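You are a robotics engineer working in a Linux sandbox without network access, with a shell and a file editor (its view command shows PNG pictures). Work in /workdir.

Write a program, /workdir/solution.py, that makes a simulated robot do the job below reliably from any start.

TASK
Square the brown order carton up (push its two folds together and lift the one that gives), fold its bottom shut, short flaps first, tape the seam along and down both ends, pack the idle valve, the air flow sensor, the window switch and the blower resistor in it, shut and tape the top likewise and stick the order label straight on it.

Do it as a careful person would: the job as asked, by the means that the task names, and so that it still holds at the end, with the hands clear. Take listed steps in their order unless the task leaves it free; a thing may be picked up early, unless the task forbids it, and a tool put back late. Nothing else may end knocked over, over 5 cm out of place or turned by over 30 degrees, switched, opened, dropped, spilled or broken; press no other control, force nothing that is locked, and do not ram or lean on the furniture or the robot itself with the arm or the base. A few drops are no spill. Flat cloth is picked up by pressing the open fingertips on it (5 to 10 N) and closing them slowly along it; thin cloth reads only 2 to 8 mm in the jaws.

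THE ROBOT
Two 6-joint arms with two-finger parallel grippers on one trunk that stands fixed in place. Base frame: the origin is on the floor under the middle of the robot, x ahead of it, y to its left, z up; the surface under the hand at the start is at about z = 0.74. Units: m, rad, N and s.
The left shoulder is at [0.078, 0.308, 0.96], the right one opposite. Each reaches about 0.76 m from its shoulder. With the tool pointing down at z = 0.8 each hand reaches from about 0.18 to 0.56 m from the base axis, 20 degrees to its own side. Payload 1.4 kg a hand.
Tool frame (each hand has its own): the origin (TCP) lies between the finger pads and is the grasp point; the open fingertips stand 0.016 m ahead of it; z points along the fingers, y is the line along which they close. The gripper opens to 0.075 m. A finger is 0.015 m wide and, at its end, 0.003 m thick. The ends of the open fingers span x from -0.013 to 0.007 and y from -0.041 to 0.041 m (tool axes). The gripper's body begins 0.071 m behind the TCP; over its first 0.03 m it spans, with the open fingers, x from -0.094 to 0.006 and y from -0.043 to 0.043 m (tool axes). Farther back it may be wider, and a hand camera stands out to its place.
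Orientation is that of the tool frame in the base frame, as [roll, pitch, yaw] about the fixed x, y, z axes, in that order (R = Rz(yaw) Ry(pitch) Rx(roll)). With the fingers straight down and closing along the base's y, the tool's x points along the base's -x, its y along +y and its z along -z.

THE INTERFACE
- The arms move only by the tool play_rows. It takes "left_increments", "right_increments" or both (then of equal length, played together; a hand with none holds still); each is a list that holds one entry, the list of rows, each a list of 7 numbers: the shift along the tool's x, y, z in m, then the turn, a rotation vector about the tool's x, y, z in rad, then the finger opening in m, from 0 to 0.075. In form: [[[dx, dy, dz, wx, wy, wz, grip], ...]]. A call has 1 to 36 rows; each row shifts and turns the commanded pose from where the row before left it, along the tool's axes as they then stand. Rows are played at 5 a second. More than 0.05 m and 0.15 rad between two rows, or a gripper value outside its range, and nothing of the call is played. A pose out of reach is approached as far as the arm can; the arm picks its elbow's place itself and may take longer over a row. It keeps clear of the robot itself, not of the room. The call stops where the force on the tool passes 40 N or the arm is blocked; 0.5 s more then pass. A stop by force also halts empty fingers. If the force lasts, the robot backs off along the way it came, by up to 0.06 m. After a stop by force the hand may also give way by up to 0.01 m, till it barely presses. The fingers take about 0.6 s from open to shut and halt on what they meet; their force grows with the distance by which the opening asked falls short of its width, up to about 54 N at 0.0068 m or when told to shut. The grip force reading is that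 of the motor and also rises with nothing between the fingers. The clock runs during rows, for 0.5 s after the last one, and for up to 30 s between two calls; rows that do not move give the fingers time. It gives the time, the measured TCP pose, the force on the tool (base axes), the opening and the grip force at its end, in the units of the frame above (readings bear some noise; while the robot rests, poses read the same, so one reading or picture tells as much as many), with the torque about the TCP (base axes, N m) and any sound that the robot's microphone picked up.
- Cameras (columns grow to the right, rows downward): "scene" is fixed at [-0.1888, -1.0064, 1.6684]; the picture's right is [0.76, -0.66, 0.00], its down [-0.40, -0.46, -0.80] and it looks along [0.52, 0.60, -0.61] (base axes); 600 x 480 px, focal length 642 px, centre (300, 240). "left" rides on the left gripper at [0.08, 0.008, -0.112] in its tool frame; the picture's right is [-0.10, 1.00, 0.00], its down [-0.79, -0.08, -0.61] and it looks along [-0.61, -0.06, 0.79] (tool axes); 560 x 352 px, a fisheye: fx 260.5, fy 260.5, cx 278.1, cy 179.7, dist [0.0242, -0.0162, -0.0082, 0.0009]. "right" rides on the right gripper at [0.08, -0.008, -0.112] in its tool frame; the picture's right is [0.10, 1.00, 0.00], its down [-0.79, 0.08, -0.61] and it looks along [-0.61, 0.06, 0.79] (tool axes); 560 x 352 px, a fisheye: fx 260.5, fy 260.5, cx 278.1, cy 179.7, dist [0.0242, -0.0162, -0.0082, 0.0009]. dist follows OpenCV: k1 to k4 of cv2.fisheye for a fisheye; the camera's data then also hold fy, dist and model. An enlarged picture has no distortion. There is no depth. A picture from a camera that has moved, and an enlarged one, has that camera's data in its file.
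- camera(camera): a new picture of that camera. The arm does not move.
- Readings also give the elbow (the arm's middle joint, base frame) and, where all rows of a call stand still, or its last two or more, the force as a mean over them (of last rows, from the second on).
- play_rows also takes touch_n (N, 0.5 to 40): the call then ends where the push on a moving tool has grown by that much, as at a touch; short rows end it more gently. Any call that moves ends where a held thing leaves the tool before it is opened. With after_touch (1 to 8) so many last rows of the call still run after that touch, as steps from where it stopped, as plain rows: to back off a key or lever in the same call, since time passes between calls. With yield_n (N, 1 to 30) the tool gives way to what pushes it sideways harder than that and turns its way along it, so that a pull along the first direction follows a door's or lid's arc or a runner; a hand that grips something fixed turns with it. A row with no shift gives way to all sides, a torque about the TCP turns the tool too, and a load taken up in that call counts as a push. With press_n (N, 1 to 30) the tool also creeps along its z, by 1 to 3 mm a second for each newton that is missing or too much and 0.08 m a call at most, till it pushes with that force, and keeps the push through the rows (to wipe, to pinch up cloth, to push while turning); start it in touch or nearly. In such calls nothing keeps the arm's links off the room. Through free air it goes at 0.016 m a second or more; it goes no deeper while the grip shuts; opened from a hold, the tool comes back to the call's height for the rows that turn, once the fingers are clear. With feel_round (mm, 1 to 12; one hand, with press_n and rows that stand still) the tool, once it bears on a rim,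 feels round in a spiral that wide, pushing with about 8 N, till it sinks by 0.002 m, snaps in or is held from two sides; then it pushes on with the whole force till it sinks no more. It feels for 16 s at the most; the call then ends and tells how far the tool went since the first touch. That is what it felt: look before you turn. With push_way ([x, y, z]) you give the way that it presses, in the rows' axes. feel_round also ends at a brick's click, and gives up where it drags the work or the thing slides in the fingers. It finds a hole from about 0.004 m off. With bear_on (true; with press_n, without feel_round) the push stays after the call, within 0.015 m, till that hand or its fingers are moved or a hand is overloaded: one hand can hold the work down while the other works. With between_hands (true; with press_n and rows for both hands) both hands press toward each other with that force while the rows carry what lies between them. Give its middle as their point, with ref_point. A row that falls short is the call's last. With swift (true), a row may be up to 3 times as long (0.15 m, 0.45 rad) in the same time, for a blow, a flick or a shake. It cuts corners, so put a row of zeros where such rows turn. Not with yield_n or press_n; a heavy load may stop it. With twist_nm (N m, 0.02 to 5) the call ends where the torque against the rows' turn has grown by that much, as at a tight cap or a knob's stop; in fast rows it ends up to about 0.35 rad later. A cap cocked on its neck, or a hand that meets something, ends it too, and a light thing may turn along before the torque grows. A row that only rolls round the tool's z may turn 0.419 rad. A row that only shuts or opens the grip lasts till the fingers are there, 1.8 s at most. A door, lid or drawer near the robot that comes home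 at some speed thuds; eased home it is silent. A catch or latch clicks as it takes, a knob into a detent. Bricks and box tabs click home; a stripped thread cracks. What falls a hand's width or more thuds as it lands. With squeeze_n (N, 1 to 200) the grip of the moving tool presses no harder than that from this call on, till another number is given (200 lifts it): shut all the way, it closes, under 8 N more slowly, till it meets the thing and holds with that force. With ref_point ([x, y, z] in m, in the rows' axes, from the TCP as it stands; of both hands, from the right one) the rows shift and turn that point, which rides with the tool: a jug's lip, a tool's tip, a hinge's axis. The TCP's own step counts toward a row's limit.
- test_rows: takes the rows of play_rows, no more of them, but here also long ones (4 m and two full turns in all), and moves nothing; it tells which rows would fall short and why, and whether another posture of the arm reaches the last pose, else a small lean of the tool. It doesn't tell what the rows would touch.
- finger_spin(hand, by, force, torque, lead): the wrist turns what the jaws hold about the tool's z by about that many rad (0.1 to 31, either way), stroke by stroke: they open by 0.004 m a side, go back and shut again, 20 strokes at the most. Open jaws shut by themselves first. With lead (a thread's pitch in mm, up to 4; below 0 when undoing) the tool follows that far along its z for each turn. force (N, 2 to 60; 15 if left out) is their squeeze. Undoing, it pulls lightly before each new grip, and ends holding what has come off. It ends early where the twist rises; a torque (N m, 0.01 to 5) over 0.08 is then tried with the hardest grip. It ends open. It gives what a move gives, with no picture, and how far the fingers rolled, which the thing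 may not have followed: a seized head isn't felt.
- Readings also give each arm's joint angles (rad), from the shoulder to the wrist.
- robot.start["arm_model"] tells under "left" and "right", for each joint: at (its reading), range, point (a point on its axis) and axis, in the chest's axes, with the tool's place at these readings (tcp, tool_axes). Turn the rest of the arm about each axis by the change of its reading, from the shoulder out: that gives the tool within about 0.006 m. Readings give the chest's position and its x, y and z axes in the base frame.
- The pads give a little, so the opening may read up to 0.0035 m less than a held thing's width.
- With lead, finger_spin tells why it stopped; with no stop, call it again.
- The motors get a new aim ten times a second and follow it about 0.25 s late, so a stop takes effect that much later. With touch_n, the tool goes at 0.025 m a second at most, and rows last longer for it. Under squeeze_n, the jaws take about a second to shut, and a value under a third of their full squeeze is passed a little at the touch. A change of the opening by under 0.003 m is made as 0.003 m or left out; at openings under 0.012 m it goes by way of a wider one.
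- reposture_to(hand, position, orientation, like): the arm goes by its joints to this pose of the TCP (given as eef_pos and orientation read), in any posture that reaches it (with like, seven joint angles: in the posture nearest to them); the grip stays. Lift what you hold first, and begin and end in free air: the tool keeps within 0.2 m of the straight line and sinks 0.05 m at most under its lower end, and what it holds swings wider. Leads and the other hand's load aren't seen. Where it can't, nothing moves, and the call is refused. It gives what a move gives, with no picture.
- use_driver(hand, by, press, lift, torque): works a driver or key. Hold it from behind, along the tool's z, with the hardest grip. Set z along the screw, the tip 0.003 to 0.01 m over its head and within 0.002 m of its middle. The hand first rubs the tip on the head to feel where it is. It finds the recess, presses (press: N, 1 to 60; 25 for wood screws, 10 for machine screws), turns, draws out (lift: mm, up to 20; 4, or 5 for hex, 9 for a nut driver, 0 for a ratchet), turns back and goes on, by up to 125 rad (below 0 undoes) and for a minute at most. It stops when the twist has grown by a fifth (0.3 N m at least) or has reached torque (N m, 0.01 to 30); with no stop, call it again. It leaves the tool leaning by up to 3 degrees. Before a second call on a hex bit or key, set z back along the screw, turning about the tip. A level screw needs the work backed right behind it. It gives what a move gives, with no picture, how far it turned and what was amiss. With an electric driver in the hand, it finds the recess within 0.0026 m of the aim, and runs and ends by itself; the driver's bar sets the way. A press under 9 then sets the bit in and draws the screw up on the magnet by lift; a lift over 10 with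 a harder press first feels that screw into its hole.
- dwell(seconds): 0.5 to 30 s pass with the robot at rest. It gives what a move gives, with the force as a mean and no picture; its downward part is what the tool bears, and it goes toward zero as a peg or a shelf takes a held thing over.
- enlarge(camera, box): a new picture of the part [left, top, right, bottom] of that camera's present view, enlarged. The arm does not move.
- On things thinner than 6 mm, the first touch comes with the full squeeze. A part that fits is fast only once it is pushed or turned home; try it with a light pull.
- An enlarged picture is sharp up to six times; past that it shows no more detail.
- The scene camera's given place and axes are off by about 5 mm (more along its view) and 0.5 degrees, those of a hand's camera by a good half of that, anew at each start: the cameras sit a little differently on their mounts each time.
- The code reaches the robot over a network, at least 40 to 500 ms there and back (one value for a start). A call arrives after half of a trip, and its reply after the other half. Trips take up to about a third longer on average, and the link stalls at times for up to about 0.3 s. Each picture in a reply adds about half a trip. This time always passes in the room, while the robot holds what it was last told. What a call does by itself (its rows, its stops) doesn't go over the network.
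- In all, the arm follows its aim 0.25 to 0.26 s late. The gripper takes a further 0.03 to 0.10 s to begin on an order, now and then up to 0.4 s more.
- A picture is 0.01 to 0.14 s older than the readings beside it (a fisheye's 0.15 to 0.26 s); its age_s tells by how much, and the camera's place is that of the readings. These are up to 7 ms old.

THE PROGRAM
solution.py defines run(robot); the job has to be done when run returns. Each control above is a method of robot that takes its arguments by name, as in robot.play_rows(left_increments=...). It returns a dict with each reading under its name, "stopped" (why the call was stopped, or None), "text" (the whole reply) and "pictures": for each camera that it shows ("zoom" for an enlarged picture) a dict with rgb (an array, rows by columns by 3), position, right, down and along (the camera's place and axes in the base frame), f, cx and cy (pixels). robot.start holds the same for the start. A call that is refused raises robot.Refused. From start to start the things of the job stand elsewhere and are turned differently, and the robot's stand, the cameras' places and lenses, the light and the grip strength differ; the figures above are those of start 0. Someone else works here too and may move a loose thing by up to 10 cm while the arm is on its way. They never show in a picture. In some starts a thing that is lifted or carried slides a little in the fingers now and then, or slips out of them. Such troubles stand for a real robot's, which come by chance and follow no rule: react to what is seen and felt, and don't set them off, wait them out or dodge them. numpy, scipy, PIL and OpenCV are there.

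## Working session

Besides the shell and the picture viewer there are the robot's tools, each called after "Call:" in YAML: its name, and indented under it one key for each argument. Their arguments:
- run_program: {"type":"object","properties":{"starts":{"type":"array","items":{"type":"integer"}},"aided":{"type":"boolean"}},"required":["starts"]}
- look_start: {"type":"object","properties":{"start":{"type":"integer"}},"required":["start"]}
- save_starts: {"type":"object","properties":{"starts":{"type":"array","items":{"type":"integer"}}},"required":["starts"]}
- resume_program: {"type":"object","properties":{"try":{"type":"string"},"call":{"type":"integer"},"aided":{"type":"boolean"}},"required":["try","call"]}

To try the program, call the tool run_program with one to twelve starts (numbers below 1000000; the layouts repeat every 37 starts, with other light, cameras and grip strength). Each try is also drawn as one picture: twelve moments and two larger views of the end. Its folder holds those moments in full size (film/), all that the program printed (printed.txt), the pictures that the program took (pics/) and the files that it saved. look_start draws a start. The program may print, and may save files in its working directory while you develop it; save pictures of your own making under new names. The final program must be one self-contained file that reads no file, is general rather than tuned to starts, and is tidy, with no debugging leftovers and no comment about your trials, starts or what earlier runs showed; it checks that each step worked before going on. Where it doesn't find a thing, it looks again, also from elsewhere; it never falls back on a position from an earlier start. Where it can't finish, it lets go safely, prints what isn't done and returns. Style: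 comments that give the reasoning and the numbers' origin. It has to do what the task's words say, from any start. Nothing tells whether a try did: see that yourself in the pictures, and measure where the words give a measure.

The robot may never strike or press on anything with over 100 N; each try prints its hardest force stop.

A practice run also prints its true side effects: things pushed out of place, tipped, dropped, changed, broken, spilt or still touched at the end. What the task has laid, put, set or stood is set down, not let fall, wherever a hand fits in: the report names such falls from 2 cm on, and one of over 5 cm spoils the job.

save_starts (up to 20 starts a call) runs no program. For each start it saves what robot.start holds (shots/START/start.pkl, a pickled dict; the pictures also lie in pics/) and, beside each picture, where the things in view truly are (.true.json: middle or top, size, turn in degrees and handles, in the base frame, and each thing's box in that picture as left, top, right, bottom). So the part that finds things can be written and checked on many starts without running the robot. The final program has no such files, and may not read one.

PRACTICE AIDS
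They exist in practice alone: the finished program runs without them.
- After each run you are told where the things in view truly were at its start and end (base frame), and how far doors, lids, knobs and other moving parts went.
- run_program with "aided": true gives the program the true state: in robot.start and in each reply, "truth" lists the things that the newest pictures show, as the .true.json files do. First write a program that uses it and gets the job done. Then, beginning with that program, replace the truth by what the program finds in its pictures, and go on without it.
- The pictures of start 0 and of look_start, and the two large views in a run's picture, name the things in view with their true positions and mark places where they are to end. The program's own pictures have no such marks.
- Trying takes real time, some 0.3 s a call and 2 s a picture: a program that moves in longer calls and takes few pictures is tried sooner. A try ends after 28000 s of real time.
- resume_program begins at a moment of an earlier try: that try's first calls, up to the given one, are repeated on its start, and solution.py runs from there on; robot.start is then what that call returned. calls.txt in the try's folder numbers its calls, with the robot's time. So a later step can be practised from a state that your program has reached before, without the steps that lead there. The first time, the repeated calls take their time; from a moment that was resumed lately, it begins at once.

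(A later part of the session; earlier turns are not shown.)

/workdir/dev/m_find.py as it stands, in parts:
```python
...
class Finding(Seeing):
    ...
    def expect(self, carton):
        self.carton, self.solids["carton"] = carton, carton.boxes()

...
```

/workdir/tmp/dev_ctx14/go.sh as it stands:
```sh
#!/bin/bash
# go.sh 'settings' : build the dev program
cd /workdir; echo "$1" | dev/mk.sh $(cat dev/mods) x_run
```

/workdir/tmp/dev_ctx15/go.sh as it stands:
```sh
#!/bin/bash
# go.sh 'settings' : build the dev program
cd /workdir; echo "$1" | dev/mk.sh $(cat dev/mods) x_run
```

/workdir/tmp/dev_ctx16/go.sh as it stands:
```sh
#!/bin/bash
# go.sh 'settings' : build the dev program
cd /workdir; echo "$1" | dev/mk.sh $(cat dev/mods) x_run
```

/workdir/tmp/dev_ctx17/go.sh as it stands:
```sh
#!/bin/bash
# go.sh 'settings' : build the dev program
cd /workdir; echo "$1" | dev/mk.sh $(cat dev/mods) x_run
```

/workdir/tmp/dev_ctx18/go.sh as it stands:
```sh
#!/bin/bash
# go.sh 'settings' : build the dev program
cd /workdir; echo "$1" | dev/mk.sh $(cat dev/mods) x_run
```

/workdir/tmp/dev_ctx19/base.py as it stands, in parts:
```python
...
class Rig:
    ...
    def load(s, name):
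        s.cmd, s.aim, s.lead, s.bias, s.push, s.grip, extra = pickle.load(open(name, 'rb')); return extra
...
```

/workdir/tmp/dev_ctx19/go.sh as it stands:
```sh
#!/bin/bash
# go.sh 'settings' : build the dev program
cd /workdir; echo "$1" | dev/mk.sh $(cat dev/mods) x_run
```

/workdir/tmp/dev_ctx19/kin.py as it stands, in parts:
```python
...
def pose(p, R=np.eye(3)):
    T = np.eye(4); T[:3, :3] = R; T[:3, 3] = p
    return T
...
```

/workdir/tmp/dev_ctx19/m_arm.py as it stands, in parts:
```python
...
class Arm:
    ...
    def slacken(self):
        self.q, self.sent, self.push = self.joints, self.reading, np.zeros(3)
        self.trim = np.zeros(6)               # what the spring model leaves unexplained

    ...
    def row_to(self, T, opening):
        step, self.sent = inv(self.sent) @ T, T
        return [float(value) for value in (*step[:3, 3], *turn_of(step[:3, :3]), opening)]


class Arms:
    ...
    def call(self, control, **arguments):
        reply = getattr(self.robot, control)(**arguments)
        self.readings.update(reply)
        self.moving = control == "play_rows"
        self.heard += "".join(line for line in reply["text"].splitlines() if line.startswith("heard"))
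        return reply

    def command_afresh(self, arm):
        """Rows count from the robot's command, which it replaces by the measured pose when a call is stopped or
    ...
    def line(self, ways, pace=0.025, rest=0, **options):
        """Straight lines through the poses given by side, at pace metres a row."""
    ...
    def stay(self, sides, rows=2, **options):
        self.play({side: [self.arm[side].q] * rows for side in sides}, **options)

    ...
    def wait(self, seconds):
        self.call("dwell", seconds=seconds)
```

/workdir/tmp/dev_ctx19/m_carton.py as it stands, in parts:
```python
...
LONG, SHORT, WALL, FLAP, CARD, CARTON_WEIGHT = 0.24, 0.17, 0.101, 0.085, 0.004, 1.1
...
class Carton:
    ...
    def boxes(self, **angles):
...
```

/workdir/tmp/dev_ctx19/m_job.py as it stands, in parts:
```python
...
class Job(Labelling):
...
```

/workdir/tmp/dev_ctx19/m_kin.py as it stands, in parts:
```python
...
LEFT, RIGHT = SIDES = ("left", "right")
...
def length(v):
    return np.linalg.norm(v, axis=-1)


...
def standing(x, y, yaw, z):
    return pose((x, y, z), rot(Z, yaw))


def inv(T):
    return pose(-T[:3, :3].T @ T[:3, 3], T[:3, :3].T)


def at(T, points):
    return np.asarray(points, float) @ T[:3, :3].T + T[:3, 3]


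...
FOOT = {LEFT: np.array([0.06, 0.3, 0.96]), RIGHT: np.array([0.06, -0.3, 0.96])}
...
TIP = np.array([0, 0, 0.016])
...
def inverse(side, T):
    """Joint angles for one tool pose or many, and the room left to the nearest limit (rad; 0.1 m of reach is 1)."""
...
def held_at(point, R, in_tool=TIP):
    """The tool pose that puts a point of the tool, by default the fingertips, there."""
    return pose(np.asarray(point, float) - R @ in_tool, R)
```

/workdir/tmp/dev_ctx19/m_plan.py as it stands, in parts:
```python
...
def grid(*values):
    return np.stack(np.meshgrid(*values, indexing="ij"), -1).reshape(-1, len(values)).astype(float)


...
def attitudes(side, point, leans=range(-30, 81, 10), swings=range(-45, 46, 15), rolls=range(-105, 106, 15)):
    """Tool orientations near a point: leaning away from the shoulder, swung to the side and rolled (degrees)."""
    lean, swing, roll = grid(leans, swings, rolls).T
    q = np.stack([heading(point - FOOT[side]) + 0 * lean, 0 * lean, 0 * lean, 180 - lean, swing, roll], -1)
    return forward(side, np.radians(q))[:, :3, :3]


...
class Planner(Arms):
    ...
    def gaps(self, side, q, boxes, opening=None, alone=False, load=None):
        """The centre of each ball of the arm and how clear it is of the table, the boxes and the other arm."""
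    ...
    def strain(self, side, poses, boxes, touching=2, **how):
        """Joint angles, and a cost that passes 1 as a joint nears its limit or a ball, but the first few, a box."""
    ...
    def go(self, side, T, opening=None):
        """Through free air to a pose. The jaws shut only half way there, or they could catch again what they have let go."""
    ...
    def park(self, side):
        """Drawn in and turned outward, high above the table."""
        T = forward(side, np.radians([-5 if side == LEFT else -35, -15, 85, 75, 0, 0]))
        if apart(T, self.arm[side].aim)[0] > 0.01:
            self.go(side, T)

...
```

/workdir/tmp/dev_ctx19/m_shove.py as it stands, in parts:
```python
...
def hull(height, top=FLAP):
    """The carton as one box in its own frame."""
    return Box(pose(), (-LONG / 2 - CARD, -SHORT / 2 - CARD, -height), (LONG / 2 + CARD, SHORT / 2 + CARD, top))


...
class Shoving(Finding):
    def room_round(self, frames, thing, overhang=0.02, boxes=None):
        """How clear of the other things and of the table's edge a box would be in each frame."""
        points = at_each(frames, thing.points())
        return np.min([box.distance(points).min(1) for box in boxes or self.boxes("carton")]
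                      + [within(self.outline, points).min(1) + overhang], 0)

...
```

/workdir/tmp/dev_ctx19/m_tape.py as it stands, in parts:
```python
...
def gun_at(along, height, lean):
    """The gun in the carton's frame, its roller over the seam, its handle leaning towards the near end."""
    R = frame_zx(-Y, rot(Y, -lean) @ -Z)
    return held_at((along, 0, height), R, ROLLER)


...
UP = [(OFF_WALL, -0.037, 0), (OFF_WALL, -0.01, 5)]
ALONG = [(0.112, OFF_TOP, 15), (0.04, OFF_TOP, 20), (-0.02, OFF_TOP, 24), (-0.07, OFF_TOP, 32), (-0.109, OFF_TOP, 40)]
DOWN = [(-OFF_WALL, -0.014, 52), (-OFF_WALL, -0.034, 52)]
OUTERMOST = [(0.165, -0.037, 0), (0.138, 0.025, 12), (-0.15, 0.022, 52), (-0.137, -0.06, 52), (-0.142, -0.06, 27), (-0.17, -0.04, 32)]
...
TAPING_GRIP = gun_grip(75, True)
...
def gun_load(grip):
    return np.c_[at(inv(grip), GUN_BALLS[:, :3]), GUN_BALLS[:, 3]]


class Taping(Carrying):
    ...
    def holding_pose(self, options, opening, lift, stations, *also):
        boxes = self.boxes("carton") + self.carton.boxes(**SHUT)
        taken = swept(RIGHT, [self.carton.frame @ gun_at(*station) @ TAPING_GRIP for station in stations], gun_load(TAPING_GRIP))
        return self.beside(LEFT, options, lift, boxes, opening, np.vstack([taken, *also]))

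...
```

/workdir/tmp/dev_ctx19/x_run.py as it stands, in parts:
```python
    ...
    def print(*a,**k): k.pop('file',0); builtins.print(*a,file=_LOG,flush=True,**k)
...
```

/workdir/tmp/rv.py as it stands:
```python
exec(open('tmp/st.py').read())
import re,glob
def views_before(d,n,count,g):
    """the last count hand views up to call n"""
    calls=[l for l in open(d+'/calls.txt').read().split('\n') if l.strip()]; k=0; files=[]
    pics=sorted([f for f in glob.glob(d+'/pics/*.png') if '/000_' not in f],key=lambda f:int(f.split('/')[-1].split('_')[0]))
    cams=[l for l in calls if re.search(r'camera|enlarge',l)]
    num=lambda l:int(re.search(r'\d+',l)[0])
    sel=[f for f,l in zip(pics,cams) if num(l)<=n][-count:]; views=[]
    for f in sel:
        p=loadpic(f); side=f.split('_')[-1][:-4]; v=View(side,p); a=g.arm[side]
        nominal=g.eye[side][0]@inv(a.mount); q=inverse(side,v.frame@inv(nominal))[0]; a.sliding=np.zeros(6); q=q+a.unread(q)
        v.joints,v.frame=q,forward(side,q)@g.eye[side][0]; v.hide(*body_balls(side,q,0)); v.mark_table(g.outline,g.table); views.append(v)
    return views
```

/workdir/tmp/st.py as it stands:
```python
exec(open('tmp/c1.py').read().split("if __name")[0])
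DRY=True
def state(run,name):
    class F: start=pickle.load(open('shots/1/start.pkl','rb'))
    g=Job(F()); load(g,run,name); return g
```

```bash
cd /workdir && cat > tmp/w2.py <<'E'
import builtins,sys
exec(open('tmp/rv.py').read())
P=builtins.print
g=state('106_start143','s9')
notes=[]
def note(g,side,poses,costs): notes.append(costs[0])
def comp(x,y,yaw):
    fr=standing(x,y,yaw,g.table+g.carton.height)[None]
    left, right = (np.linalg.inv(fr) @ (*FOOT[side], 1) for side in SIDES)
    poses = fr[:, None] @ [gun_at(*station) @ TAPING_GRIP for station in UP + ALONG[::4] + DOWN + OUTERMOST]
    q,c=g.strain(RIGHT, poses, g.boxes("carton", "gun"), opening=0.022, alone=True, load=gun_load(TAPING_GRIP)[2:])
    room=inverse(RIGHT,poses)[1]
    g.carton.frame=fr[0]; g.expect(g.carton); self=g
    spots = at(self.carton.frame, grid((-0.06, -0.02, 0.02), (0.055, 0.068), [CARD / 2]))
    options = np.concatenate([held_at(spot, attitudes(LEFT, spot, range(10, 61, 5), rolls=range(-90, 91, 30))) for spot in spots])
    T = self.holding_pose(options, 0, 0.025, ALONG[1:] + DOWN + OUTERMOST[2:]); a=notes[-1]
    spots = at(self.carton.frame, grid((-0.1,-0.06, -0.02, 0.02), (0.055, 0.068), [CARD / 2]))
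    options = np.concatenate([held_at(spot, attitudes(LEFT, spot, range(10, 81, 5), range(-75,31,15), rolls=range(-90, 91, 30))) for spot in spots])
    T = self.holding_pose(options, 0, 0.025, ALONG[1:] + DOWN + OUTERMOST[2:])
    P((x,y,yaw),'reach %.3f lefty %.3f rightx %.3f | strain %.1f at %d, joint room %.2f at %d | room %.3f | beside %.1f wide %.1f'%(length(left[0,:2]),left[0,1],right[0,0],c.max(),c.argmax(),room.min(),room.argmin(),g.room_round(fr,hull(g.carton.height))[0],a,notes[-1]),(at(inv(fr[0])@T,TIP)*1000).round(),np.degrees(inverse(LEFT,T)[0]).round())
for p in [(0.394,-0.303,-69),(0.41,-0.293,-65),(0.40,-0.27,-60),(0.40,-0.27,-55),(0.40,-0.27,-50),(0.42,-0.24,-55),(0.42,-0.24,-50),(0.38,-0.3,-60),(0.38,-0.3,-55),(0.36,-0.33,-65),(0.36,-0.33,-60),(0.44,-0.24,-50),(0.48,0.1,-25),(0.5,0.1,-25),(0.5,0.1,-20),(0.48,0.12,-20)]: comp(*p)
E
timeout 500 python3 tmp/w2.py
```

```text
(0.394, -0.303, -69) reach 0.689 lefty -0.096 rightx -0.122 | strain 1.4 at 9, joint room 0.25 at 10 | room 0.070 | beside 2.7 wide 1.4 [-100.   68.    2.] [-38.  72.  44.  27. -55. -13.]
(0.41, -0.293, -65) reach 0.689 lefty -0.067 rightx -0.142 | strain 0.9 at 9, joint room 0.24 at 10 | room 0.050 | beside 1.8 wide 1.2 [-100.   68.    2.] [-37.  70.  48.  26. -55. -13.]
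(0.4, -0.27, -60) reach 0.664 lefty -0.009 rightx -0.144 | strain 2.2 at 9, joint room 0.20 at 10 | room 0.057 | beside 0.9 wide 0.8 [-100.   68.    2.] [-38.  63.  53.  37. -53.  18.]
(0.4, -0.27, -55) reach 0.664 lefty 0.048 rightx -0.170 | strain 2.7 at 8, joint room 0.13 at 10 | room 0.054 | beside 0.7 wide 0.7 [-100.   68.    2.] [-39.  61.  57.  35. -53.  18.]
(0.4, -0.27, -50) reach 0.664 lefty 0.106 rightx -0.196 | strain 13.0 at 8, joint room 0.07 at 10 | room 0.051 | beside 0.6 wide 0.5 [-100.   68.    2.] [-40.  65.  49.  46. -52.  19.]
(0.42, -0.24, -55) reach 0.649 lefty 0.015 rightx -0.157 | strain 1.9 at 9, joint room 0.24 at 10 | room 0.029 | beside 0.7 wide 0.6 [-100.   68.    2.] [-35.  63.  52.  44. -52.  19.]
(0.42, -0.24, -50) reach 0.649 lefty 0.071 rightx -0.185 | strain 2.2 at 9, joint room 0.16 at 10 | room 0.029 | beside 0.6 wide 0.6 [-100.   68.    2.] [-36.  61.  56.  42. -52.  19.]
(0.38, -0.3, -60) reach 0.680 lefty 0.023 rightx -0.160 | strain 2.9 at 8, joint room 0.11 at 10 | room 0.071 | beside 0.9 wide 0.8 [-100.   68.    2.] [-42.  63.  57.  29. -54.  17.]
(0.38, -0.3, -55) reach 0.680 lefty 0.082 rightx -0.184 | strain 17.1 at 8, joint room 0.06 at 10 | room 0.066 | beside 0.7 wide 0.6 [-100.   68.    2.] [-43.  66.  49.  39. -53.  17.]
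(0.36, -0.33, -65) reach 0.698 lefty -0.006 rightx -0.154 | strain 2.3 at 8, joint room 0.09 at 10 | room 0.057 | beside 1.3 wide 1.0 [-100.   68.    2.] [-44.  65.  55.  22. -55.  15.]
(0.36, -0.33, -60) reach 0.698 lefty 0.055 rightx -0.176 | strain 18.5 at 8, joint room 0.05 at 10 | room 0.051 | beside 1.1 wide 0.7 [-100.   68.    2.] [-45.  67.  48.  33. -54.  16.]
(0.44, -0.24, -50) reach 0.660 lefty 0.056 rightx -0.198 | strain 1.0 at 9, joint room 0.19 at 10 | room 0.013 | beside 0.7 wide 0.6 [-100.   68.    2.] [-35.  65.  47.  46. -52.  19.]
(0.48, 0.1, -25) reach 0.465 lefty 0.004 rightx -0.212 | strain 1.8 at 8, joint room 0.17 at 6 | room 0.034 | beside 3.8 wide 1.7 [-100.   68.    2.] [ 11.  58.  84.  70. -54. -41.]
(0.5, 0.1, -25) reach 0.483 lefty -0.005 rightx -0.230 | strain 107.8 at 6, joint room -0.14 at 6 | room 0.035 | beside 2.9 wide 1.7 [-100.   68.    2.] [  4.  23. 124.   4. -41. -11.]
(0.5, 0.1, -20) reach 0.483 lefty 0.037 rightx -0.277 | strain 140.6 at 6, joint room -0.56 at 6 | room 0.043 | beside 0.7 wide 0.7 [-100.   68.    2.] [ 10.  60.  80.  72. -55. -42.]
(0.48, 0.12, -20) reach 0.457 lefty 0.025 rightx -0.251 | strain 118.7 at 6, joint room -0.32 at 6 | room 0.043 | beside 1.5 wide 1.2 [-100.   68.    2.] [ 14.  56.  87.  69. -54. -40.]
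```

```bash
cd /workdir && for d in runs/106_*; do echo -n "$d: "; awk '/^== /{st=$2} /^beside left/{b=$0} /in hand/{f=1} f&&/^beside left/{printf "s%s %s ",st,$2" "$3$4$5; f=0} /meet the other arm/{if(st==5||st==9){match($0,/short by [0-9.]+/); printf "<%s> ",substr($0,RSTART+9,RLENGTH-9)}}' $d/log.txt | cut -c1-420; echo; done | grep -v '^$'; grep -h MISSED runs/106_start1{28,31,36,37,38,39,41,42}/log.txt | sort | uniq -c
```

```text
runs/106_start125: s5 left[1.06] [(50,-56,12)] s5 left[1.07] [(50,-56,12)] s9 left[3.69] [(51,-56,12)] <0.007> <0.025> <0.026> <0.021> s9 left[5.82] [(51,-56,12)] <0.006> <0.042> 
runs/106_start128: s5 left[0.74] [(24,-54,-9)] s9 left[1.19] [(44,-56,15)] 
runs/106_start131: s5 left[0.82] [(38,-55,16)] s9 left[3.38] [(50,-56,12)] <0.008> <0.03> s9 left[0.35] [(28,-36,-18)] 
runs/106_start136: s5 left[0.9] [(38,-55,16)] s9 left[1.35] [(44,-56,14)] 
runs/106_start137: s5 left[1.7] [(49,-57,14)] s9 left[1.41] [(43,-56,15)] 
runs/106_start138: s5 left[1.36] [(44,-56,14)] s9 left[1.64] [(43,-56,15)] 
runs/106_start139: s5 left[0.83] [(44,-56,14)] s9 left[0.85] [(31,-54,18)] 
runs/106_start140: s5 left[1.36] [(45,-55,14)] 
runs/106_start141: s5 left[2.97] [(49,-57,14)] s9 left[1.14] [(38,-55,16)] 
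runs/106_start142: s5 left[0.91] [(44,-56,14)] s5 left[0.3] [(45,-4,4)] s5 left[0.31] [(45,4,-4)] s5 left[0.99] [(44,-55,14)] s9 left[0.66] [(33,-54,16)] 
runs/106_start143: s5 left[2.47] [(56,-40,-23)] s9 left[2.79] [(51,-56,12)] <0.006> <0.029> <0.031> s9 left[4.74] [(51,-56,12)] <0.004> 
runs/106_start144: s5 left[1.07] [(50,-56,12)] 
      5 MISSED a fingertip has slipped off its fold
      2 MISSED a part has been moved
      1 MISSED stopped in row 3 (right hand): the force on the tool passed its limit at 40 N (the readings are from after the stop); the commanded pose is now the measured one
      1 MISSED stopped in row 5 (right hand): the held thing left the tool; the commanded pose is now the measured one
      1 MISSED the tape gun has been moved
      3 MISSED the tape has not taken
```

```bash
cd /workdir && cat > tmp/d1.py <<'E'
import glob,re,numpy as np
rows={5:[],9:[]}
for d in sorted(glob.glob('runs/10[356]_*')+glob.glob('runs/094_*')):
    st=0; last=None; prev=''
    for l in open(d+'/log.txt'):
        if l.startswith('== '): st=int(l.split()[1])
        m=re.match(r'\s+seen \[\d+\] t=\d+ match \S+ \[\s*(\S+)\s+(\S+)\s+\S+\s*\] yaw (\S+)',l)
        if m:
            cur=np.array([float(x) for x in m.groups()])
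            if 'alone' in prev and st in rows:
                a=np.radians(last[2]); dv=cur[:2]-last[:2]; b=np.radians(cur[2])
                ly=(np.array([0.06,0.3])-cur[:2])@[-np.sin(b),np.cos(b)]; ly0=(np.array([0.06,0.3])-last[:2])@[-np.sin(a),np.cos(a)]
                rows[st].append((1000*dv@[np.cos(a),np.sin(a)],1000*dv@[-np.sin(a),np.cos(a)],cur[2]-last[2],1000*ly0,1000*ly))
            last=cur
        if 'err' in l or m: prev=l
for st in rows:
    r=np.array(rows[st]); print(st,len(r)); print(np.percentile(r,[0,10,50,90,100],axis=0).round())
E
python3 tmp/d1.py
```

```text
5 49
[[ -10.  -20.  -19.  -95. -190.]
 [  -7.  -17.   -3.  -46.  -56.]
 [  -2.   -9.   -1.   33.   17.]
 [   3.    9.    2.  102.  120.]
 [   7.   25.    9.  150.  191.]]
9 37
[[  -8.  -23.   -8. -119. -117.]
 [  -4.  -18.   -8.  -54. -103.]
 [   0.   -8.   -5.   11.  -25.]
 [   4.    3.    0.   77.   45.]
 [   9.    9.    3.  163.  160.]]
```

```bash
cd /workdir && tail -32 runs/106_start143/log.txt | grep -v heard | cut -c1-260; echo; tail -14 runs/106_start125/log.txt | cut -c1-260
```

```text
  File "solution.py", line 944, in face
    self.go(side, tools[good[cramped.argmin()]], 0)
    ~~~~~~~^^^^^^^^^^^^^^^^^^^^^^^^^^^^^^^^^^^^^^^^
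  File "solution.py", line 636, in go
    raise Missed("the %s arm is blocked on its way" % side)
<run_path>.Missed: the left arm is blocked on its way

During handling of the above exception, another exception occurred:

Traceback (most recent call last):
  File "solution.py", line 2815, in run
    g.persist(steps[k][1]); save(g,'s%d'%(k+1) if k else 'found')
    ~~~~~~~~~^^^^^^^^^^^^^
  File "solution.py", line 2642, in persist
    self.find_carton()
    ~~~~~~~~~~~~~~~~^^
  File "solution.py", line 1165, in find_carton
    views = self.view_carton(again)
  File "solution.py", line 1137, in view_carton
    views.append(self.look_at(side, points, 0.38, again))
                 ~~~~~~~~~~~~^^^^^^^^^^^^^^^^^^^^^^^^^^^
  File "solution.py", line 947, in look_at
    self.face(side, *where)
    ~~~~~~~~~^^^^^^^^^^^^^^
  File "solution.py", line 944, in face
    self.go(side, tools[good[cramped.argmin()]], 0)
    ~~~~~~~^^^^^^^^^^^^^^^^^^^^^^^^^^^^^^^^^^^^^^^^
  File "solution.py", line 636, in go
    raise Missed("the %s arm is blocked on its way" % side)
<run_path>.Missed: the left arm is blocked on its way

   t=1784.5 bbf=90 btf=90 ftf=90 ltf=90 rtf=90 lw=89  box [ 0.408 -0.335  0.783] yaw -67.4 z [0. 0. 1.]

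  File "solution.py", line 1137, in view_carton
    views.append(self.look_at(side, points, 0.38, again))
                 ~~~~~~~~~~~~^^^^^^^^^^^^^^^^^^^^^^^^^^^
  File "solution.py", line 947, in look_at
    self.face(side, *where)
    ~~~~~~~~~^^^^^^^^^^^^^^
  File "solution.py", line 944, in face
    self.go(side, tools[good[cramped.argmin()]], 0)
    ~~~~~~~^^^^^^^^^^^^^^^^^^^^^^^^^^^^^^^^^^^^^^^^
  File "solution.py", line 636, in go
    raise Missed("the %s arm is blocked on its way" % side)
<run_path>.Missed: the left arm is blocked on its way

   t=2151.5 bbf=90 btf=90 ftf=90 ltf=90 rtf=90  box [ 0.422 -0.286  0.791] yaw -69.0 z [0. 0. 1.]
```

```bash
cd /workdir && cat dev/m_arm.py
```

```text
# ------------------------------------------------------------------ moving the soft arms
# Each joint is a spring with dry friction. Both figures come from the lag of the
# joint readings behind the command, set against the force and torque readings.

STIFFNESS = np.array([76, 76, 76, 9.6, 9.4, 10])
# Beyond the motors, unseen by the readings, a joint has some play and sags for each metre of the
# hand's lever. These two come from matching the hand cameras' pictures over many postures.
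PLAY = np.radians([0.16, 0.03, 0, 0, 0.09, 0.09])
SAG, HAND_BALANCE = np.radians([0, 1.0, 1.2, 3.2, 6.0, 0]), np.array([-0.04, 0, -0.13])


def friction_lag(q):
    return np.radians([0.38, max(0.3, 1.0 + 0.9 * np.sin(q[1])), 1.05, 0.9, 0.8, 0.67])


class Arm:
    """Where one arm is meant to be, and the command that gets it there."""

    def __init__(self, side, readings):
        self.side, self.readings = side, readings
        self.offset = np.zeros(6)             # how far each joint truly lies from its reading
        self.mount = pose()                   # and the camera from its given place
        self.sliding = np.zeros(6)            # the way each joint last went, -1 to 1
        self.grip = float(np.clip(self.gap, 0, OPEN))
        self.slacken()
        self.empty()

    def slacken(self):
        self.q, self.sent, self.push = self.joints, self.reading, np.zeros(3)
        self.trim = np.zeros(6)               # what the spring model leaves unexplained

    def empty(self):
        self.held, self.taken_at = 0.0, None  # the width of what it holds, and the pose in which it took that
        self.load = np.zeros((0, 4))          # balls (x, y, z, radius) round it
        self.weight, self.weight_at, self.push_at = 0.0, TIP, TIP

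    @property
    def reading(self):
        turn = Rotation.from_euler("xyz", self.readings[self.side + "_orientation"])
        return pose(self.readings[self.side + "_eef_pos"], turn.as_matrix())

    def unread(self, q):
        return self.offset - PLAY * self.sliding - SAG * lever(self.side, q, HAND_BALANCE)[:, 2]

    @property
    def joints(self):
        q = inverse(self.side, self.reading)[0]
        return q + self.unread(q)

    @property
    def tool(self):
        return forward(self.side, self.joints)

    @property
    def tip(self):
        return at(self.tool, TIP)

    @property
    def aim(self):
        return forward(self.side, self.q)

    @property
    def lag(self):
        """From where the fingertips are meant to be to where they are."""
        return self.tip - at(self.aim, TIP)

    @property
    def gap(self):
        return self.readings[self.side + "_finger_gap"]

    @property
    def holding(self):
        return 0 < self.held < 3 * self.gap

    def command(self, q, push):
        """The pose to send so that friction, load and push leave the joints at q."""
        self.sliding = np.clip(self.sliding + (q - self.q) / np.radians(0.25), -1, 1)
        self.q, self.push = q, push
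        torque = lever(self.side, q, self.push_at) @ push + lever(self.side, q, self.weight_at) @ (self.weight * Z)
        ahead = q - self.unread(q) + friction_lag(q) * self.sliding + self.trim + torque / STIFFNESS
        return forward(self.side, np.clip(ahead, LOW + [0, 0, 0.3, 0.005, 0.005, 0.005], HIGH - 0.005))

    def row_to(self, T, opening):
        step, self.sent = inv(self.sent) @ T, T
        return [float(value) for value in (*step[:3, 3], *turn_of(step[:3, :3]), opening)]


class Arms:
    """Plays joint paths and straight lines on one arm or both."""

    def __init__(self, robot):
        self.robot = robot
        self.readings = dict(robot.start)
        self.arm = {side: Arm(side, self.readings) for side in SIDES}
        self.moving, self.heard = False, ""

    def call(self, control, **arguments):
        reply = getattr(self.robot, control)(**arguments)
        self.readings.update(reply)
        self.moving = control == "play_rows"
        self.heard += "".join(line for line in reply["text"].splitlines() if line.startswith("heard"))
        return reply

    def command_afresh(self, arm):
        """Rows count from the robot's command, which it replaces by the measured pose when a call is stopped or
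        ends out of reach. This gives the command outright; if that is refused, it has been replaced."""
        turn = Rotation.from_matrix(arm.sent[:3, :3]).as_euler("xyz")
        with suppress(self.robot.Refused):
            if not self.call("reposture_to", hand=arm.side, position=arm.sent[:3, 3].tolist(), orientation=turn.tolist(),
                             like=list(self.readings[arm.side + "_joint angles"]))["stopped"]:
                return
        arm.sent = arm.reading

    def play(self, paths, push=None, grip=None, **options):
        """paths: joint angles by side, one per row. push: the force to exert at the end. grip: the opening, or several from start to end."""
        count, steps = max(map(len, paths.values())), []
        arms = [self.arm[side] for side in paths]
        for arm, path in zip(arms, paths.values()):
            openings = np.ravel((grip or {}).get(arm.side, arm.grip))
            openings = np.interp(range(1, count + 1), np.linspace(0, count, len(openings)), openings)
            forces = np.linspace(arm.push, (push or {}).get(arm.side, arm.push), count + 1)[1:]
            steps.append([(arm.command(path[min(k, len(path) - 1)], forces[k]), openings[k]) for k in range(count)])
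            arm.grip = float(openings[-1])
        steps, done = list(zip(*steps)), 0
        while done < count:
            rows, begun = [], []
            while done < count and len(rows) < 36:
                # A row may span 0.05 m and 0.15 rad at most.
                pieces = int(1 + np.max([np.divide(apart(arm.sent, T), (0.048, 0.145)) for arm, (T, _) in zip(arms, steps[done])]))
                rows.append([arm.row_to(between(arm.sent, T, 1 / pieces), opening) for arm, (T, opening) in zip(arms, steps[done])])
                begun.append(done + 1)
                done += pieces == 1
            reply = self.call("play_rows", **{side + "_increments": [list(own)] for side, own in zip(paths, zip(*rows))}, **options)
            brushed = re.search(r"in row (\d+).*left the tool", reply["stopped"] or "")
            if brushed and not any(arm.held for arm in self.arm.values()):        # a flap has touched both open fingers in passing
                done = begun[int(brushed[1]) - 1]
                for arm in self.arm.values():
                    arm.sent = arm.reading if arm in arms else arm.sent
                    self.command_afresh(arm)
            elif reply["stopped"]:
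                for arm in self.arm.values():
                    arm.slacken()
                    self.command_afresh(arm)
                raise Missed(reply["stopped"])
            elif "out of reach" in reply["text"]:
                for arm in arms:
                    self.command_afresh(arm)
        if any(arm.held and not arm.holding for arm in arms):
            raise Missed("a thing has slipped out of the jaws")

    def line(self, ways, pace=0.025, rest=0, **options):
        """Straight lines through the poses given by side, at pace metres a row."""
        ways = {side: way if isinstance(way, list) else [way] for side, way in ways.items()}
        paths = {side: [] for side in ways}
        now = {side: self.arm[side].aim for side in ways}
        for k in range(max(map(len, ways.values()))):
            goal = {side: way[min(k, len(way) - 1)] for side, way in ways.items()}
            count = int(1 + np.max([np.divide(apart(now[side], goal[side]), (pace, 4 * pace)) for side in ways]))
            for side in ways:
                for i in range(1, count + 1):
                    q, room = inverse(side, between(now[side], goal[side], i / count))
                    if room < -0.1:
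                        raise Missed("the %s arm cannot reach" % side)
                    paths[side].append(np.clip(q, LOW, HIGH))
            now = goal
        self.play({side: path + path[-1:] * rest for side, path in paths.items()}, **options)

    def stay(self, sides, rows=2, **options):
        self.play({side: [self.arm[side].q] * rows for side in sides}, **options)

    def set_grip(self, side, opening, rows=4, **options):
        self.stay([side], rows, grip={side: opening}, **options)

    def grasp(self, side, widths, squeeze):
        """Shut the jaws on a thing whose width lies between these two."""
        arm = self.arm[side]
        self.set_grip(side, 0, 7, squeeze_n=squeeze)
        if not widths[0] < arm.gap < widths[1]:
            self.set_grip(side, OPEN)
            raise Missed("the jaws have not got the thing")
        arm.held, arm.taken_at = arm.gap, arm.aim

    def settle(self, *sides, within=0.0015):
        """In free air: trim the command until the joints read what they should."""
        for _ in range(3):
            off = [side for side in sides if np.linalg.norm(
                at(self.arm[side].tool, self.arm[side].push_at) - at(self.arm[side].aim, self.arm[side].push_at)) > within]
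            if not off:
                return
            for side in off:
                arm = self.arm[side]
                short = arm.q - arm.joints
                wrong = np.abs(short) > np.radians(0.12)
                onward = wrong & (short * arm.sliding > 0.8 * np.abs(short))
                arm.trim = np.clip(arm.trim + short * np.where(onward, 1.0, 0.5 * wrong), -0.06, 0.06)
                arm.sliding = np.where(wrong, np.sign(short), arm.sliding)
            self.stay(off)

    def wait(self, seconds):
        self.call("dwell", seconds=seconds)
```

```bash
cd /workdir && awk '/SAVED ready4_662/{f=1} f' runs/106_start143/log.txt | grep -v "heard\|File\|~~\|^    " | cut -c1-260 | sed -n 14,50p; echo; grep -v "heard\|File\|~~\|^    " runs/106_start125/log.txt | tail -32 | head -24| cut -c1-260
```

```text
  [697] gap 0.0217 roller [128.   2. -14.] F [10.  1. -5.] TRUE h-17 c-12 r-6
  [702] gap 0.0217 roller [110.  -2.   9.] F [ 1. -2.  5.] TRUE h-15 c-13 r-11
  [704] gap 0.0217 roller [44. -5.  9.] F [3. 2. 4.] TRUE h-14 c-13 r-11
beside left[4.74] [(51, -56, 12)]
  [710] gap 0.0217 roller [-20.  -2.  10.] F [3. 2. 4.] TRUE h-11 c-8 r-4
  [712] gap 0.0217 roller [-74.   0.  11.] F [ 3. -1. -0.] TRUE h-8 c-6 r-2
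  [714] gap 0.0217 roller [-114.    2.   12.] F [ 4. -3.  1.] TRUE h-6 c-3 r1
   >> [716] right hand out of reach, approached as far as the arm can: row 6 (row 6: the arm would meet the other arm; short by 0.004 m and 0.017 rad)
   >> [716] the left forearm leant on something, up to 5 N
   >> [718] the left forearm leant on something, up to 7 N
  [720] gap 0.0217 roller [-101.  -13.    8.] F [-3. -0. -2.] TRUE h7 c-3 r-18
  [722] gap 0.0217 roller [-68. -30.  13.] F [-2. -1.  3.] TRUE h7 c-8 r-30
  [729] gap 0.0219 roller [-41. -47.   8.] F [-2. -1.  8.] 
  [730] gap 0.0221 roller [-24. -51.   7.] F [-3.  1.  5.] 
MISSED the left arm is blocked on its way
   r down 0.0217 err [-1.  2.  0.] [ 0. -0. -1.]
  gun [753] match 0.95 [ 0.335 -0.707  0.754] -4 [ 8.  5. -5.] 3.1
MISSED the left arm is blocked on its way
Traceback (most recent call last):
<run_path>.Missed: the left arm is blocked on its way

During handling of the above exception, another exception occurred:

Traceback (most recent call last):
<run_path>.Missed: the left arm is blocked on its way

   t=1784.5 bbf=90 btf=90 ftf=90 ltf=90 rtf=90 lw=89  box [ 0.408 -0.335  0.783] yaw -67.4 z [0. 0. 1.]

  [904] gap 0.0217 roller [130.   3.  -9.] F [11.  2. -4.] TRUE h-5 c-0 r8
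  [909] gap 0.0217 roller [110.  -7.   8.] F [2. 0. 5.] TRUE h-6 c-6 r-4
  [911] gap 0.0217 roller [38. -6.  8.] F [3. 2. 3.] TRUE h-5 c-4 r-1
beside left[5.82] [(51, -56, 12)]
  [917] gap 0.0217 roller [-27.  -4.   9.] F [2. 3. 3.] TRUE h-5 c-2 r1
  [919] gap 0.0217 roller [-84.   3.  10.] F [ 3. -2. -1.] TRUE h-4 c1 r9
  [921] gap 0.0217 roller [-135.    5.   -3.] F [ 4. -2. -5.] TRUE h-1 c4 r13
   >> [923] right hand out of reach, approached as far as the arm can: row 7 (row 7: the arm would meet the other arm; short by 0.006 m and 0.017 rad)
   >> [923] the left forearm leant on something, up to 11 N
   >> [925] right hand out of reach, approached as far as the arm can: row 1 (row 1: the arm would meet the other arm; short by 0.042 m and 0.122 rad)
   >> [927] the left forearm leant on something, up to 4 N
  [928] gap 0.0217 roller [-90. -23.  17.] F [-1. -1. -2.] TRUE h-6 c-12 r-22
  [930] gap 0.0217 roller [-76. -28.  11.] F [-1. -1.  2.] TRUE h-3 c-10 r-22
  [937] gap 0.0219 roller [-52. -40.   7.] F [-3.  0.  9.] 
  [938] gap 0.0219 roller [-37. -40.   7.] F [-5.  2.  6.] 
  [939] gap 0.0221 roller [-31. -34.   5.] F [-5.  2.  8.] 
  [940] gap 0.0223 roller [-25. -23.   3.] F [-4.  0. 10.] 
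  [941] gap 0.0223 roller [-22. -14.   3.] F [-2. -0. 12.] 
  [942] gap 0.0225 roller [-20.  -3.   4.] F [-4. -0. 14.] 
MISSED the left arm is blocked on its way
   r down 0.0217 err [-0. -1.  7.] [-0. -2. -2.]
  gun [966] match 0.96 [ 0.265 -0.791  0.766] 3 [-6. -9. -2.] 1.9
MISSED the left arm is blocked on its way
Traceback (most recent call last):
```

```bash
cd /workdir && grep -nE "^ *(71[4-9]|72[0-3]|73[0-9]|74[0-2]|75[4-9])\b" runs/106_start143/calls.txt | cut -c1-330 | head -40; sed -n 1,60p dev/dbg.py | grep -n ">>" -B6 -A6 | cut -c1-240
```

```text
714:714 1674.0 s camera
715:715 1676.1 s play_rows
716:716 1678.1 s play_rows
717:717 1678.8 s reposture_to
718:718 1680.0 s play_rows
719:719 1681.5 s play_rows
720:720 1681.7 s camera
721:721 1683.2 s play_rows
722:722 1683.3 s camera
723:723 1684.5 s play_rows
730:730 1693.3 s play_rows
731:731 1697.0 s play_rows
732:732 1699.1 s play_rows
733:733 1701.4 s play_rows
734:734 1706.6 s play_rows
735:735 1708.1 s play_rows
736:736 1710.0 s play_rows
737:737 1711.6 s play_rows
738:738 1713.5 s play_rows
739:739 1721.7 s play_rows
740:740 1723.1 s play_rows
741:741 1724.2 s play_rows
742:742 1725.2 s play_rows
754:754 1754.8 s play_rows
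755:755 1756.3 s play_rows
756:756 1757.8 s play_rows
757:757 1759.6 s play_rows
758:758 1764.5 s play_rows
759:759 1768.2 s play_rows
8-    for t in r.get('truth', []): TRUTH[t['name'].replace('brown order carton ', '')] = t
9-def _call(self, control, **a):
10-    r = _call0(self, control, **a); NCALL[0] += 1
11-    _take(r)
12-    if control in ('play_rows', 'dwell'):
13-        for l in r['text'].split('\n'):
14:            if l.strip() and not l.startswith(('clock', 'left_', 'right_', 'chest', 'left joints', 'right joints', 'truth', 'stops so far')): print('   >> [%d]' % NCALL[0], l[:200])
15-    return r
16-Arms.call = _call
17-_init0 = Arms.__init__
18-def _init(self, robot):
19-    _take(robot.start)
20-    if 'left_eef_pos' not in robot.start: robot.start.update(robot.dwell(seconds=.5)); NCALL[0] += 1
```

```bash
cd /workdir && cat dev/x_run.py; cat dev/mk.sh; grep -c "out of reach" runs/106_*/log.txt
```

```text
import builtins,traceback
if not DRY:
    _LOG=open('log.txt','w')
    def print(*a,**k): k.pop('file',0); builtins.print(*a,file=_LOG,flush=True,**k)
def run(robot):
    global TRACE
    TRACE=not DRY
    g=Job(robot); steps=g.steps(); k=FIRST
    if RESUME and not DRY: load(g,*RESUME); FIX(g)
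    try:
        for k in range(0 if DRY else FIRST,LAST):
            print('== %d %s [%d] t=%.0f'%(k,steps[k][0],NCALL[0],g.readings['clock']))
            g.persist(steps[k][1]); save(g,'s%d'%(k+1) if k else 'found')
        builtins.print('DONE',LAST)
    except (Failed,robot.Refused) as e:
        if DRY: raise
        print(traceback.format_exc()); builtins.print('FAILED step',k,e)
    except Exception:
        print(traceback.format_exc()); raise
    g.let_go(); DRY or box_true(g)
RESUME=None; FIRST=0; LAST=13; LIMIT=9000; FIX=lambda g:None
#!/bin/bash
# usage: mk.sh mod1 mod2 ... (stdin = experiment)
cd /workdir; (for m in "$@"; do cat dev/$m.py; echo; done; cat; cat dev/guard.py) > solution.py; python3 -m py_compile solution.py
runs/106_start125/log.txt:9
runs/106_start128/log.txt:0
runs/106_start131/log.txt:3
runs/106_start136/log.txt:0
runs/106_start137/log.txt:4
runs/106_start138/log.txt:0
runs/106_start139/log.txt:1
runs/106_start140/log.txt:0
runs/106_start141/log.txt:0
runs/106_start142/log.txt:0
runs/106_start143/log.txt:6
runs/106_start144/log.txt:1
```

```bash
cd /workdir && cat > tmp/e6.py <<'E'
def run(robot):
    g=Job(robot); g.table=0.74
    def st(t): print(t,'| L lag',(g.arm[LEFT].lag*1000).round(),np.round(g.readings['left_ft_force']),'| R lag',(g.arm[RIGHT].lag*1000).round(),np.round(g.readings['right_ft_force']), 'gap %.3f'%g.gaps(RIGHT,g.arm[RIGHT].joints,[],0)[1].min())
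    def down(side,p,lean=20): return held_at(np.array(p),attitudes(side,np.array(p),[lean],[0],[0])[0])
    g.park(RIGHT)
    for trial in range(3):
        g.go(LEFT,down(LEFT,(0.4,0.25,0.8)),0); g.go(RIGHT,down(RIGHT,(0.4,-0.1,0.88),50),0); st('start')
        g.line({LEFT:down(LEFT,(0.4,0.25,0.745))},pace=0.006); g.stay([LEFT],5,push={LEFT:-16*Z}); g.wait(0.5); st('pressed')
        try:
            if trial==0:
                a=g.arm[RIGHT]; d=a.sent[:3,:3].T@np.array([0.04,0,0])
                for _ in range(1): g.call('play_rows',right_increments=[[a.row_to(pose((0.04,0,0))@a.sent,0) for _ in range(12)]])
                st('far'); g.command_afresh(a); st('afresh')
            else:
                for y in ((0.1,0.13,0.15,0.17,0.19,0.21) if trial==1 else (0.1,0.2,0.2)):
                    g.line({RIGHT:down(RIGHT,(0.4,y,0.88),50)},pace=0.01); st('y %.2f'%y)
            g.line({RIGHT:down(RIGHT,(0.4,-0.1,0.88),50)},pace=0.02,rest=2); st('back')
        except Missed as e: print('M',e)
        g.line({LEFT:down(LEFT,(0.4,0.25,0.8))},pace=0.006,push={LEFT:0*Z},rest=2); st('lifted')
        for a in g.arm.values(): a.slacken(); g.command_afresh(a)
E
dev/go.sh "$(cat tmp/e6.py)"; python3 - <<'E'
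import json
for t in json.load(open('/workdir/shots/0/pics/000_scene.true.json')) if 0 else []: print(t)
E
```

```text
(no output)
```

Call:
run_program:
  starts: [143]
  aided: true

```text
start 143: the program ran to its end; ended at 80 s after 42 calls; force stops 0; side effects: none; picture: runs/107_start143/film.png
truly, at the start (base frame, m): brown order carton middle [0.317, -0.292, 0.732], turned -115.0 degrees; idle valve middle [0.329, 0.037, 0.748], turned 66.0 degrees; brown order carton inside top [0.276, -0.273, 0.819], turned -115.0 degrees; air flow sensor middle [0.303, -0.064, 0.743], turned 141.0 degrees; window switch middle [0.465, 0.008, 0.746], turned 18.0 degrees; blower resistor middle [0.441, -0.091, 0.745], turned -59.0 degrees; order label middle [0.567, -0.142, 0.806], turned -95.0 degrees; brown order carton left wall middle [0.332, -0.26, 0.739], turned to 2.0 degrees (shut 90.0, open 0.0); brown order carton left top flap middle [0.413, -0.299, 0.739], turned to 0.0 degrees (shut 90.0, open 0.0); brown order carton left bottom flap middle [0.251, -0.221, 0.739], turned to 0.0 degrees (shut 90.0, open 0.0); brown order carton front top flap middle [0.401, -0.332, 0.732], turned to 0.0 degrees (shut 90.0, open 0.0); brown order carton front bottom flap middle [0.232, -0.252, 0.732], turned to 0.0 degrees (shut 90.0, open 0.0); brown order carton back wall middle [0.244, -0.445, 0.742], turned to 178.0 degrees (shut 90.0, open 0.0); brown order carton back top flap middle [0.328, -0.486, 0.742], turned to 0.0 degrees (shut 90.0, open 0.0); brown order carton back bottom flap middle [0.159, -0.405, 0.742], turned to 0.0 degrees (shut 90.0, open 0.0); label feeder middle [0.593, -0.144, 0.768], turned -95.0 degrees
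truly, at the end (base frame, m): brown order carton middle [0.317, -0.292, 0.732], turned -115.0 degrees; idle valve middle [0.329, 0.037, 0.748], turned 66.0 degrees; brown order carton inside top [0.276, -0.273, 0.819], turned -115.0 degrees; air flow sensor middle [0.303, -0.064, 0.743], turned 141.0 degrees; window switch middle [0.465, 0.008, 0.746], turned 18.0 degrees; blower resistor middle [0.441, -0.091, 0.745], turned -59.0 degrees; order label middle [0.567, -0.142, 0.806], turned -95.0 degrees; brown order carton left wall middle [0.332, -0.26, 0.739], turned to 2.0 degrees (shut 90.0, open 0.0); brown order carton left bottom flap middle [0.251, -0.221, 0.739], turned to 0.0 degrees (shut 90.0, open 0.0); label feeder middle [0.593, -0.144, 0.768], turned -95.0 degrees; brown order carton left top flap middle [0.413, -0.299, 0.739], turned to 0.0 degrees (shut 90.0, open 0.0); brown order carton front bottom flap middle [0.232, -0.252, 0.732], turned to 0.0 degrees (shut 90.0, open 0.0); brown order carton front top flap middle [0.401, -0.332, 0.732], turned to 0.0 degrees (shut 90.0, open 0.0); brown order carton back wall middle [0.244, -0.445, 0.742], turned to 178.0 degrees (shut 90.0, open 0.0); brown order carton back bottom flap middle [0.159, -0.405, 0.742], turned to 0.0 degrees (shut 90.0, open 0.0); brown order carton back top flap middle [0.328, -0.486, 0.742], turned to 0.0 degrees (shut 90.0, open 0.0)
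truly, parts that move: brown order carton left wall turns from 90 (shut) to 0 (open) degrees: 2 at the start, 2 to 2 on the way, 2 at the end; brown order carton left top flap turns from 90 (shut) to 0 (open) degrees: 0 at the start, 0 to 0 on the way, 0 at the end; brown order carton left bottom flap turns from 90 (shut) to 0 (open) degrees: 0 at the start, 0 to 0 on the way, 0 at the end; brown order carton front top flap turns from 90 (shut) to 0 (open) degrees: 0 at the start, 0 to 0 on the way, 0 at the end; brown order carton front bottom flap turns from 90 (shut) to 0 (open) degrees: 0 at the start, 0 to 0 on the way, 0 at the end; brown order carton back wall turns from 90 (shut) to 0 (open) degrees: 178 at the start, 178 to 178 on the way, 178 at the end; brown order carton back top flap turns from 90 (shut) to 0 (open) degrees: 0 at the start, 0 to 0 on the way, 0 at the end; brown order carton back bottom flap turns from 90 (shut) to 0 (open) degrees: 0 at the start, 0 to 0 on the way, 0 at the end
```

```bash
cd /workdir && cat runs/107_start143/log.txt | cut -c1-230
```

```text
start | L lag [-3.  0. -3.] [0. 0. 2.] | R lag [-1. -2. -5.] [ 0. -0.  3.] gap 0.133
pressed | L lag [-16.   0. -14.] [ 3.  0. 12.] | R lag [ 0. -2. -4.] [ 1. -0.  1.] gap 0.133
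   >> [7] right hand out of reach, approached as far as the arm can: row 9 (row 9: the arm is stretched; short by 0.041 m and 0.0 rad)
far | L lag [-16.   0. -14.] [ 3.  2. 14.] | R lag [313.  -0.   2.] [-5. -1.  0.] gap 0.135
afresh | L lag [-16.   0. -14.] [ 3.  2. 14.] | R lag [313.  -0.   2.] [-5. -1.  0.] gap 0.135
back | L lag [-16.   0. -14.] [ 2.  1. 13.] | R lag [ -7. -10. -25.] [ 3.  1. -1.] gap 0.114
lifted | L lag [-4. -2. -3.] [-0.  1. -2.] | R lag [ -7. -10. -24.] [ 3.  2. -0.] gap 0.114
start | L lag [-2. -2. -1.] [ 0.  1. -3.] | R lag [-1. -1.  2.] [ 1. -1. -1.] gap 0.136
pressed | L lag [-18.   2. -14.] [ 1. -0. 12.] | R lag [-1. -2.  2.] [ 0. -1. -1.] gap 0.136
y 0.10 | L lag [-18.   2. -14.] [ 0.  0. 13.] | R lag [-1. -2. -0.] [-4. -5.  1.] gap 0.093
y 0.13 | L lag [-18.   2. -15.] [ 1. -1. 13.] | R lag [ 1. -1. -0.] [-3. -5. -0.] gap 0.065
y 0.15 | L lag [-18.   2. -14.] [ 1. -2. 13.] | R lag [ 2.  0. -1.] [-3. -5.  0.] gap 0.044
y 0.17 | L lag [-18.   2. -15.] [ 0. -1. 14.] | R lag [-0.  0. -1.] [-3. -5.  0.] gap 0.025
y 0.19 | L lag [-18.   2. -15.] [ 0. -2. 13.] | R lag [-1.  0. -1.] [-4. -6.  0.] gap 0.007
   >> [22] right hand out of reach, approached as far as the arm can: row 1 (row 1: the arm would meet the other arm; short by 0.006 m and 0.0 rad)
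y 0.21 | L lag [-15.   1. -12.] [-2.  1.  7.] | R lag [  0. -19.  -1.] [ 0. -1.  1.] gap 0.004
back | L lag [-15.   1. -12.] [ 0. -1.  4.] | R lag [-2. -1. -5.] [ 3.  4. -1.] gap 0.132
lifted | L lag [29. -4. 30.] [-0.  0. -3.] | R lag [-2. -1. -5.] [ 4.  4. -0.] gap 0.132
start | L lag [-3.  1. -1.] [-4.  0.  1.] | R lag [-1. -1. -3.] [ 0.  1. -3.] gap 0.134
pressed | L lag [-16.   3. -15.] [ 1. -1. 14.] | R lag [-1. -1. -2.] [ 1.  1. -4.] gap 0.133
y 0.10 | L lag [-16.   3. -15.] [ 0. -0. 14.] | R lag [-0. -1. -2.] [-4. -6.  0.] gap 0.092
   >> [34] right hand out of reach, approached as far as the arm can: row 10 (row 10: the arm would meet the other arm; short by 0.008 m and 0.017 rad)
y 0.20 | L lag [-14.   3. -13.] [-1.  0.  6.] | R lag [ 2. -9.  0.] [ 0. -1.  1.] gap 0.004
   >> [36] right hand out of reach, approached as far as the arm can: row 1 (row 1: the arm would meet the other arm; short by 0.019 m and 0.052 rad)
y 0.20 | L lag [-14.   3. -12.] [-1. -0.  6.] | R lag [ 2. -9.  0.] [-0. -2.  1.] gap 0.004
back | L lag [-14.   3. -12.] [-1.  0.  4.] | R lag [-2. -2. -4.] [ 4.  4. -0.] gap 0.132
lifted | L lag [31. -3. 30.] [-0. -0. -2.] | R lag [-2. -2. -4.] [ 3.  3. -1.] gap 0.132
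```

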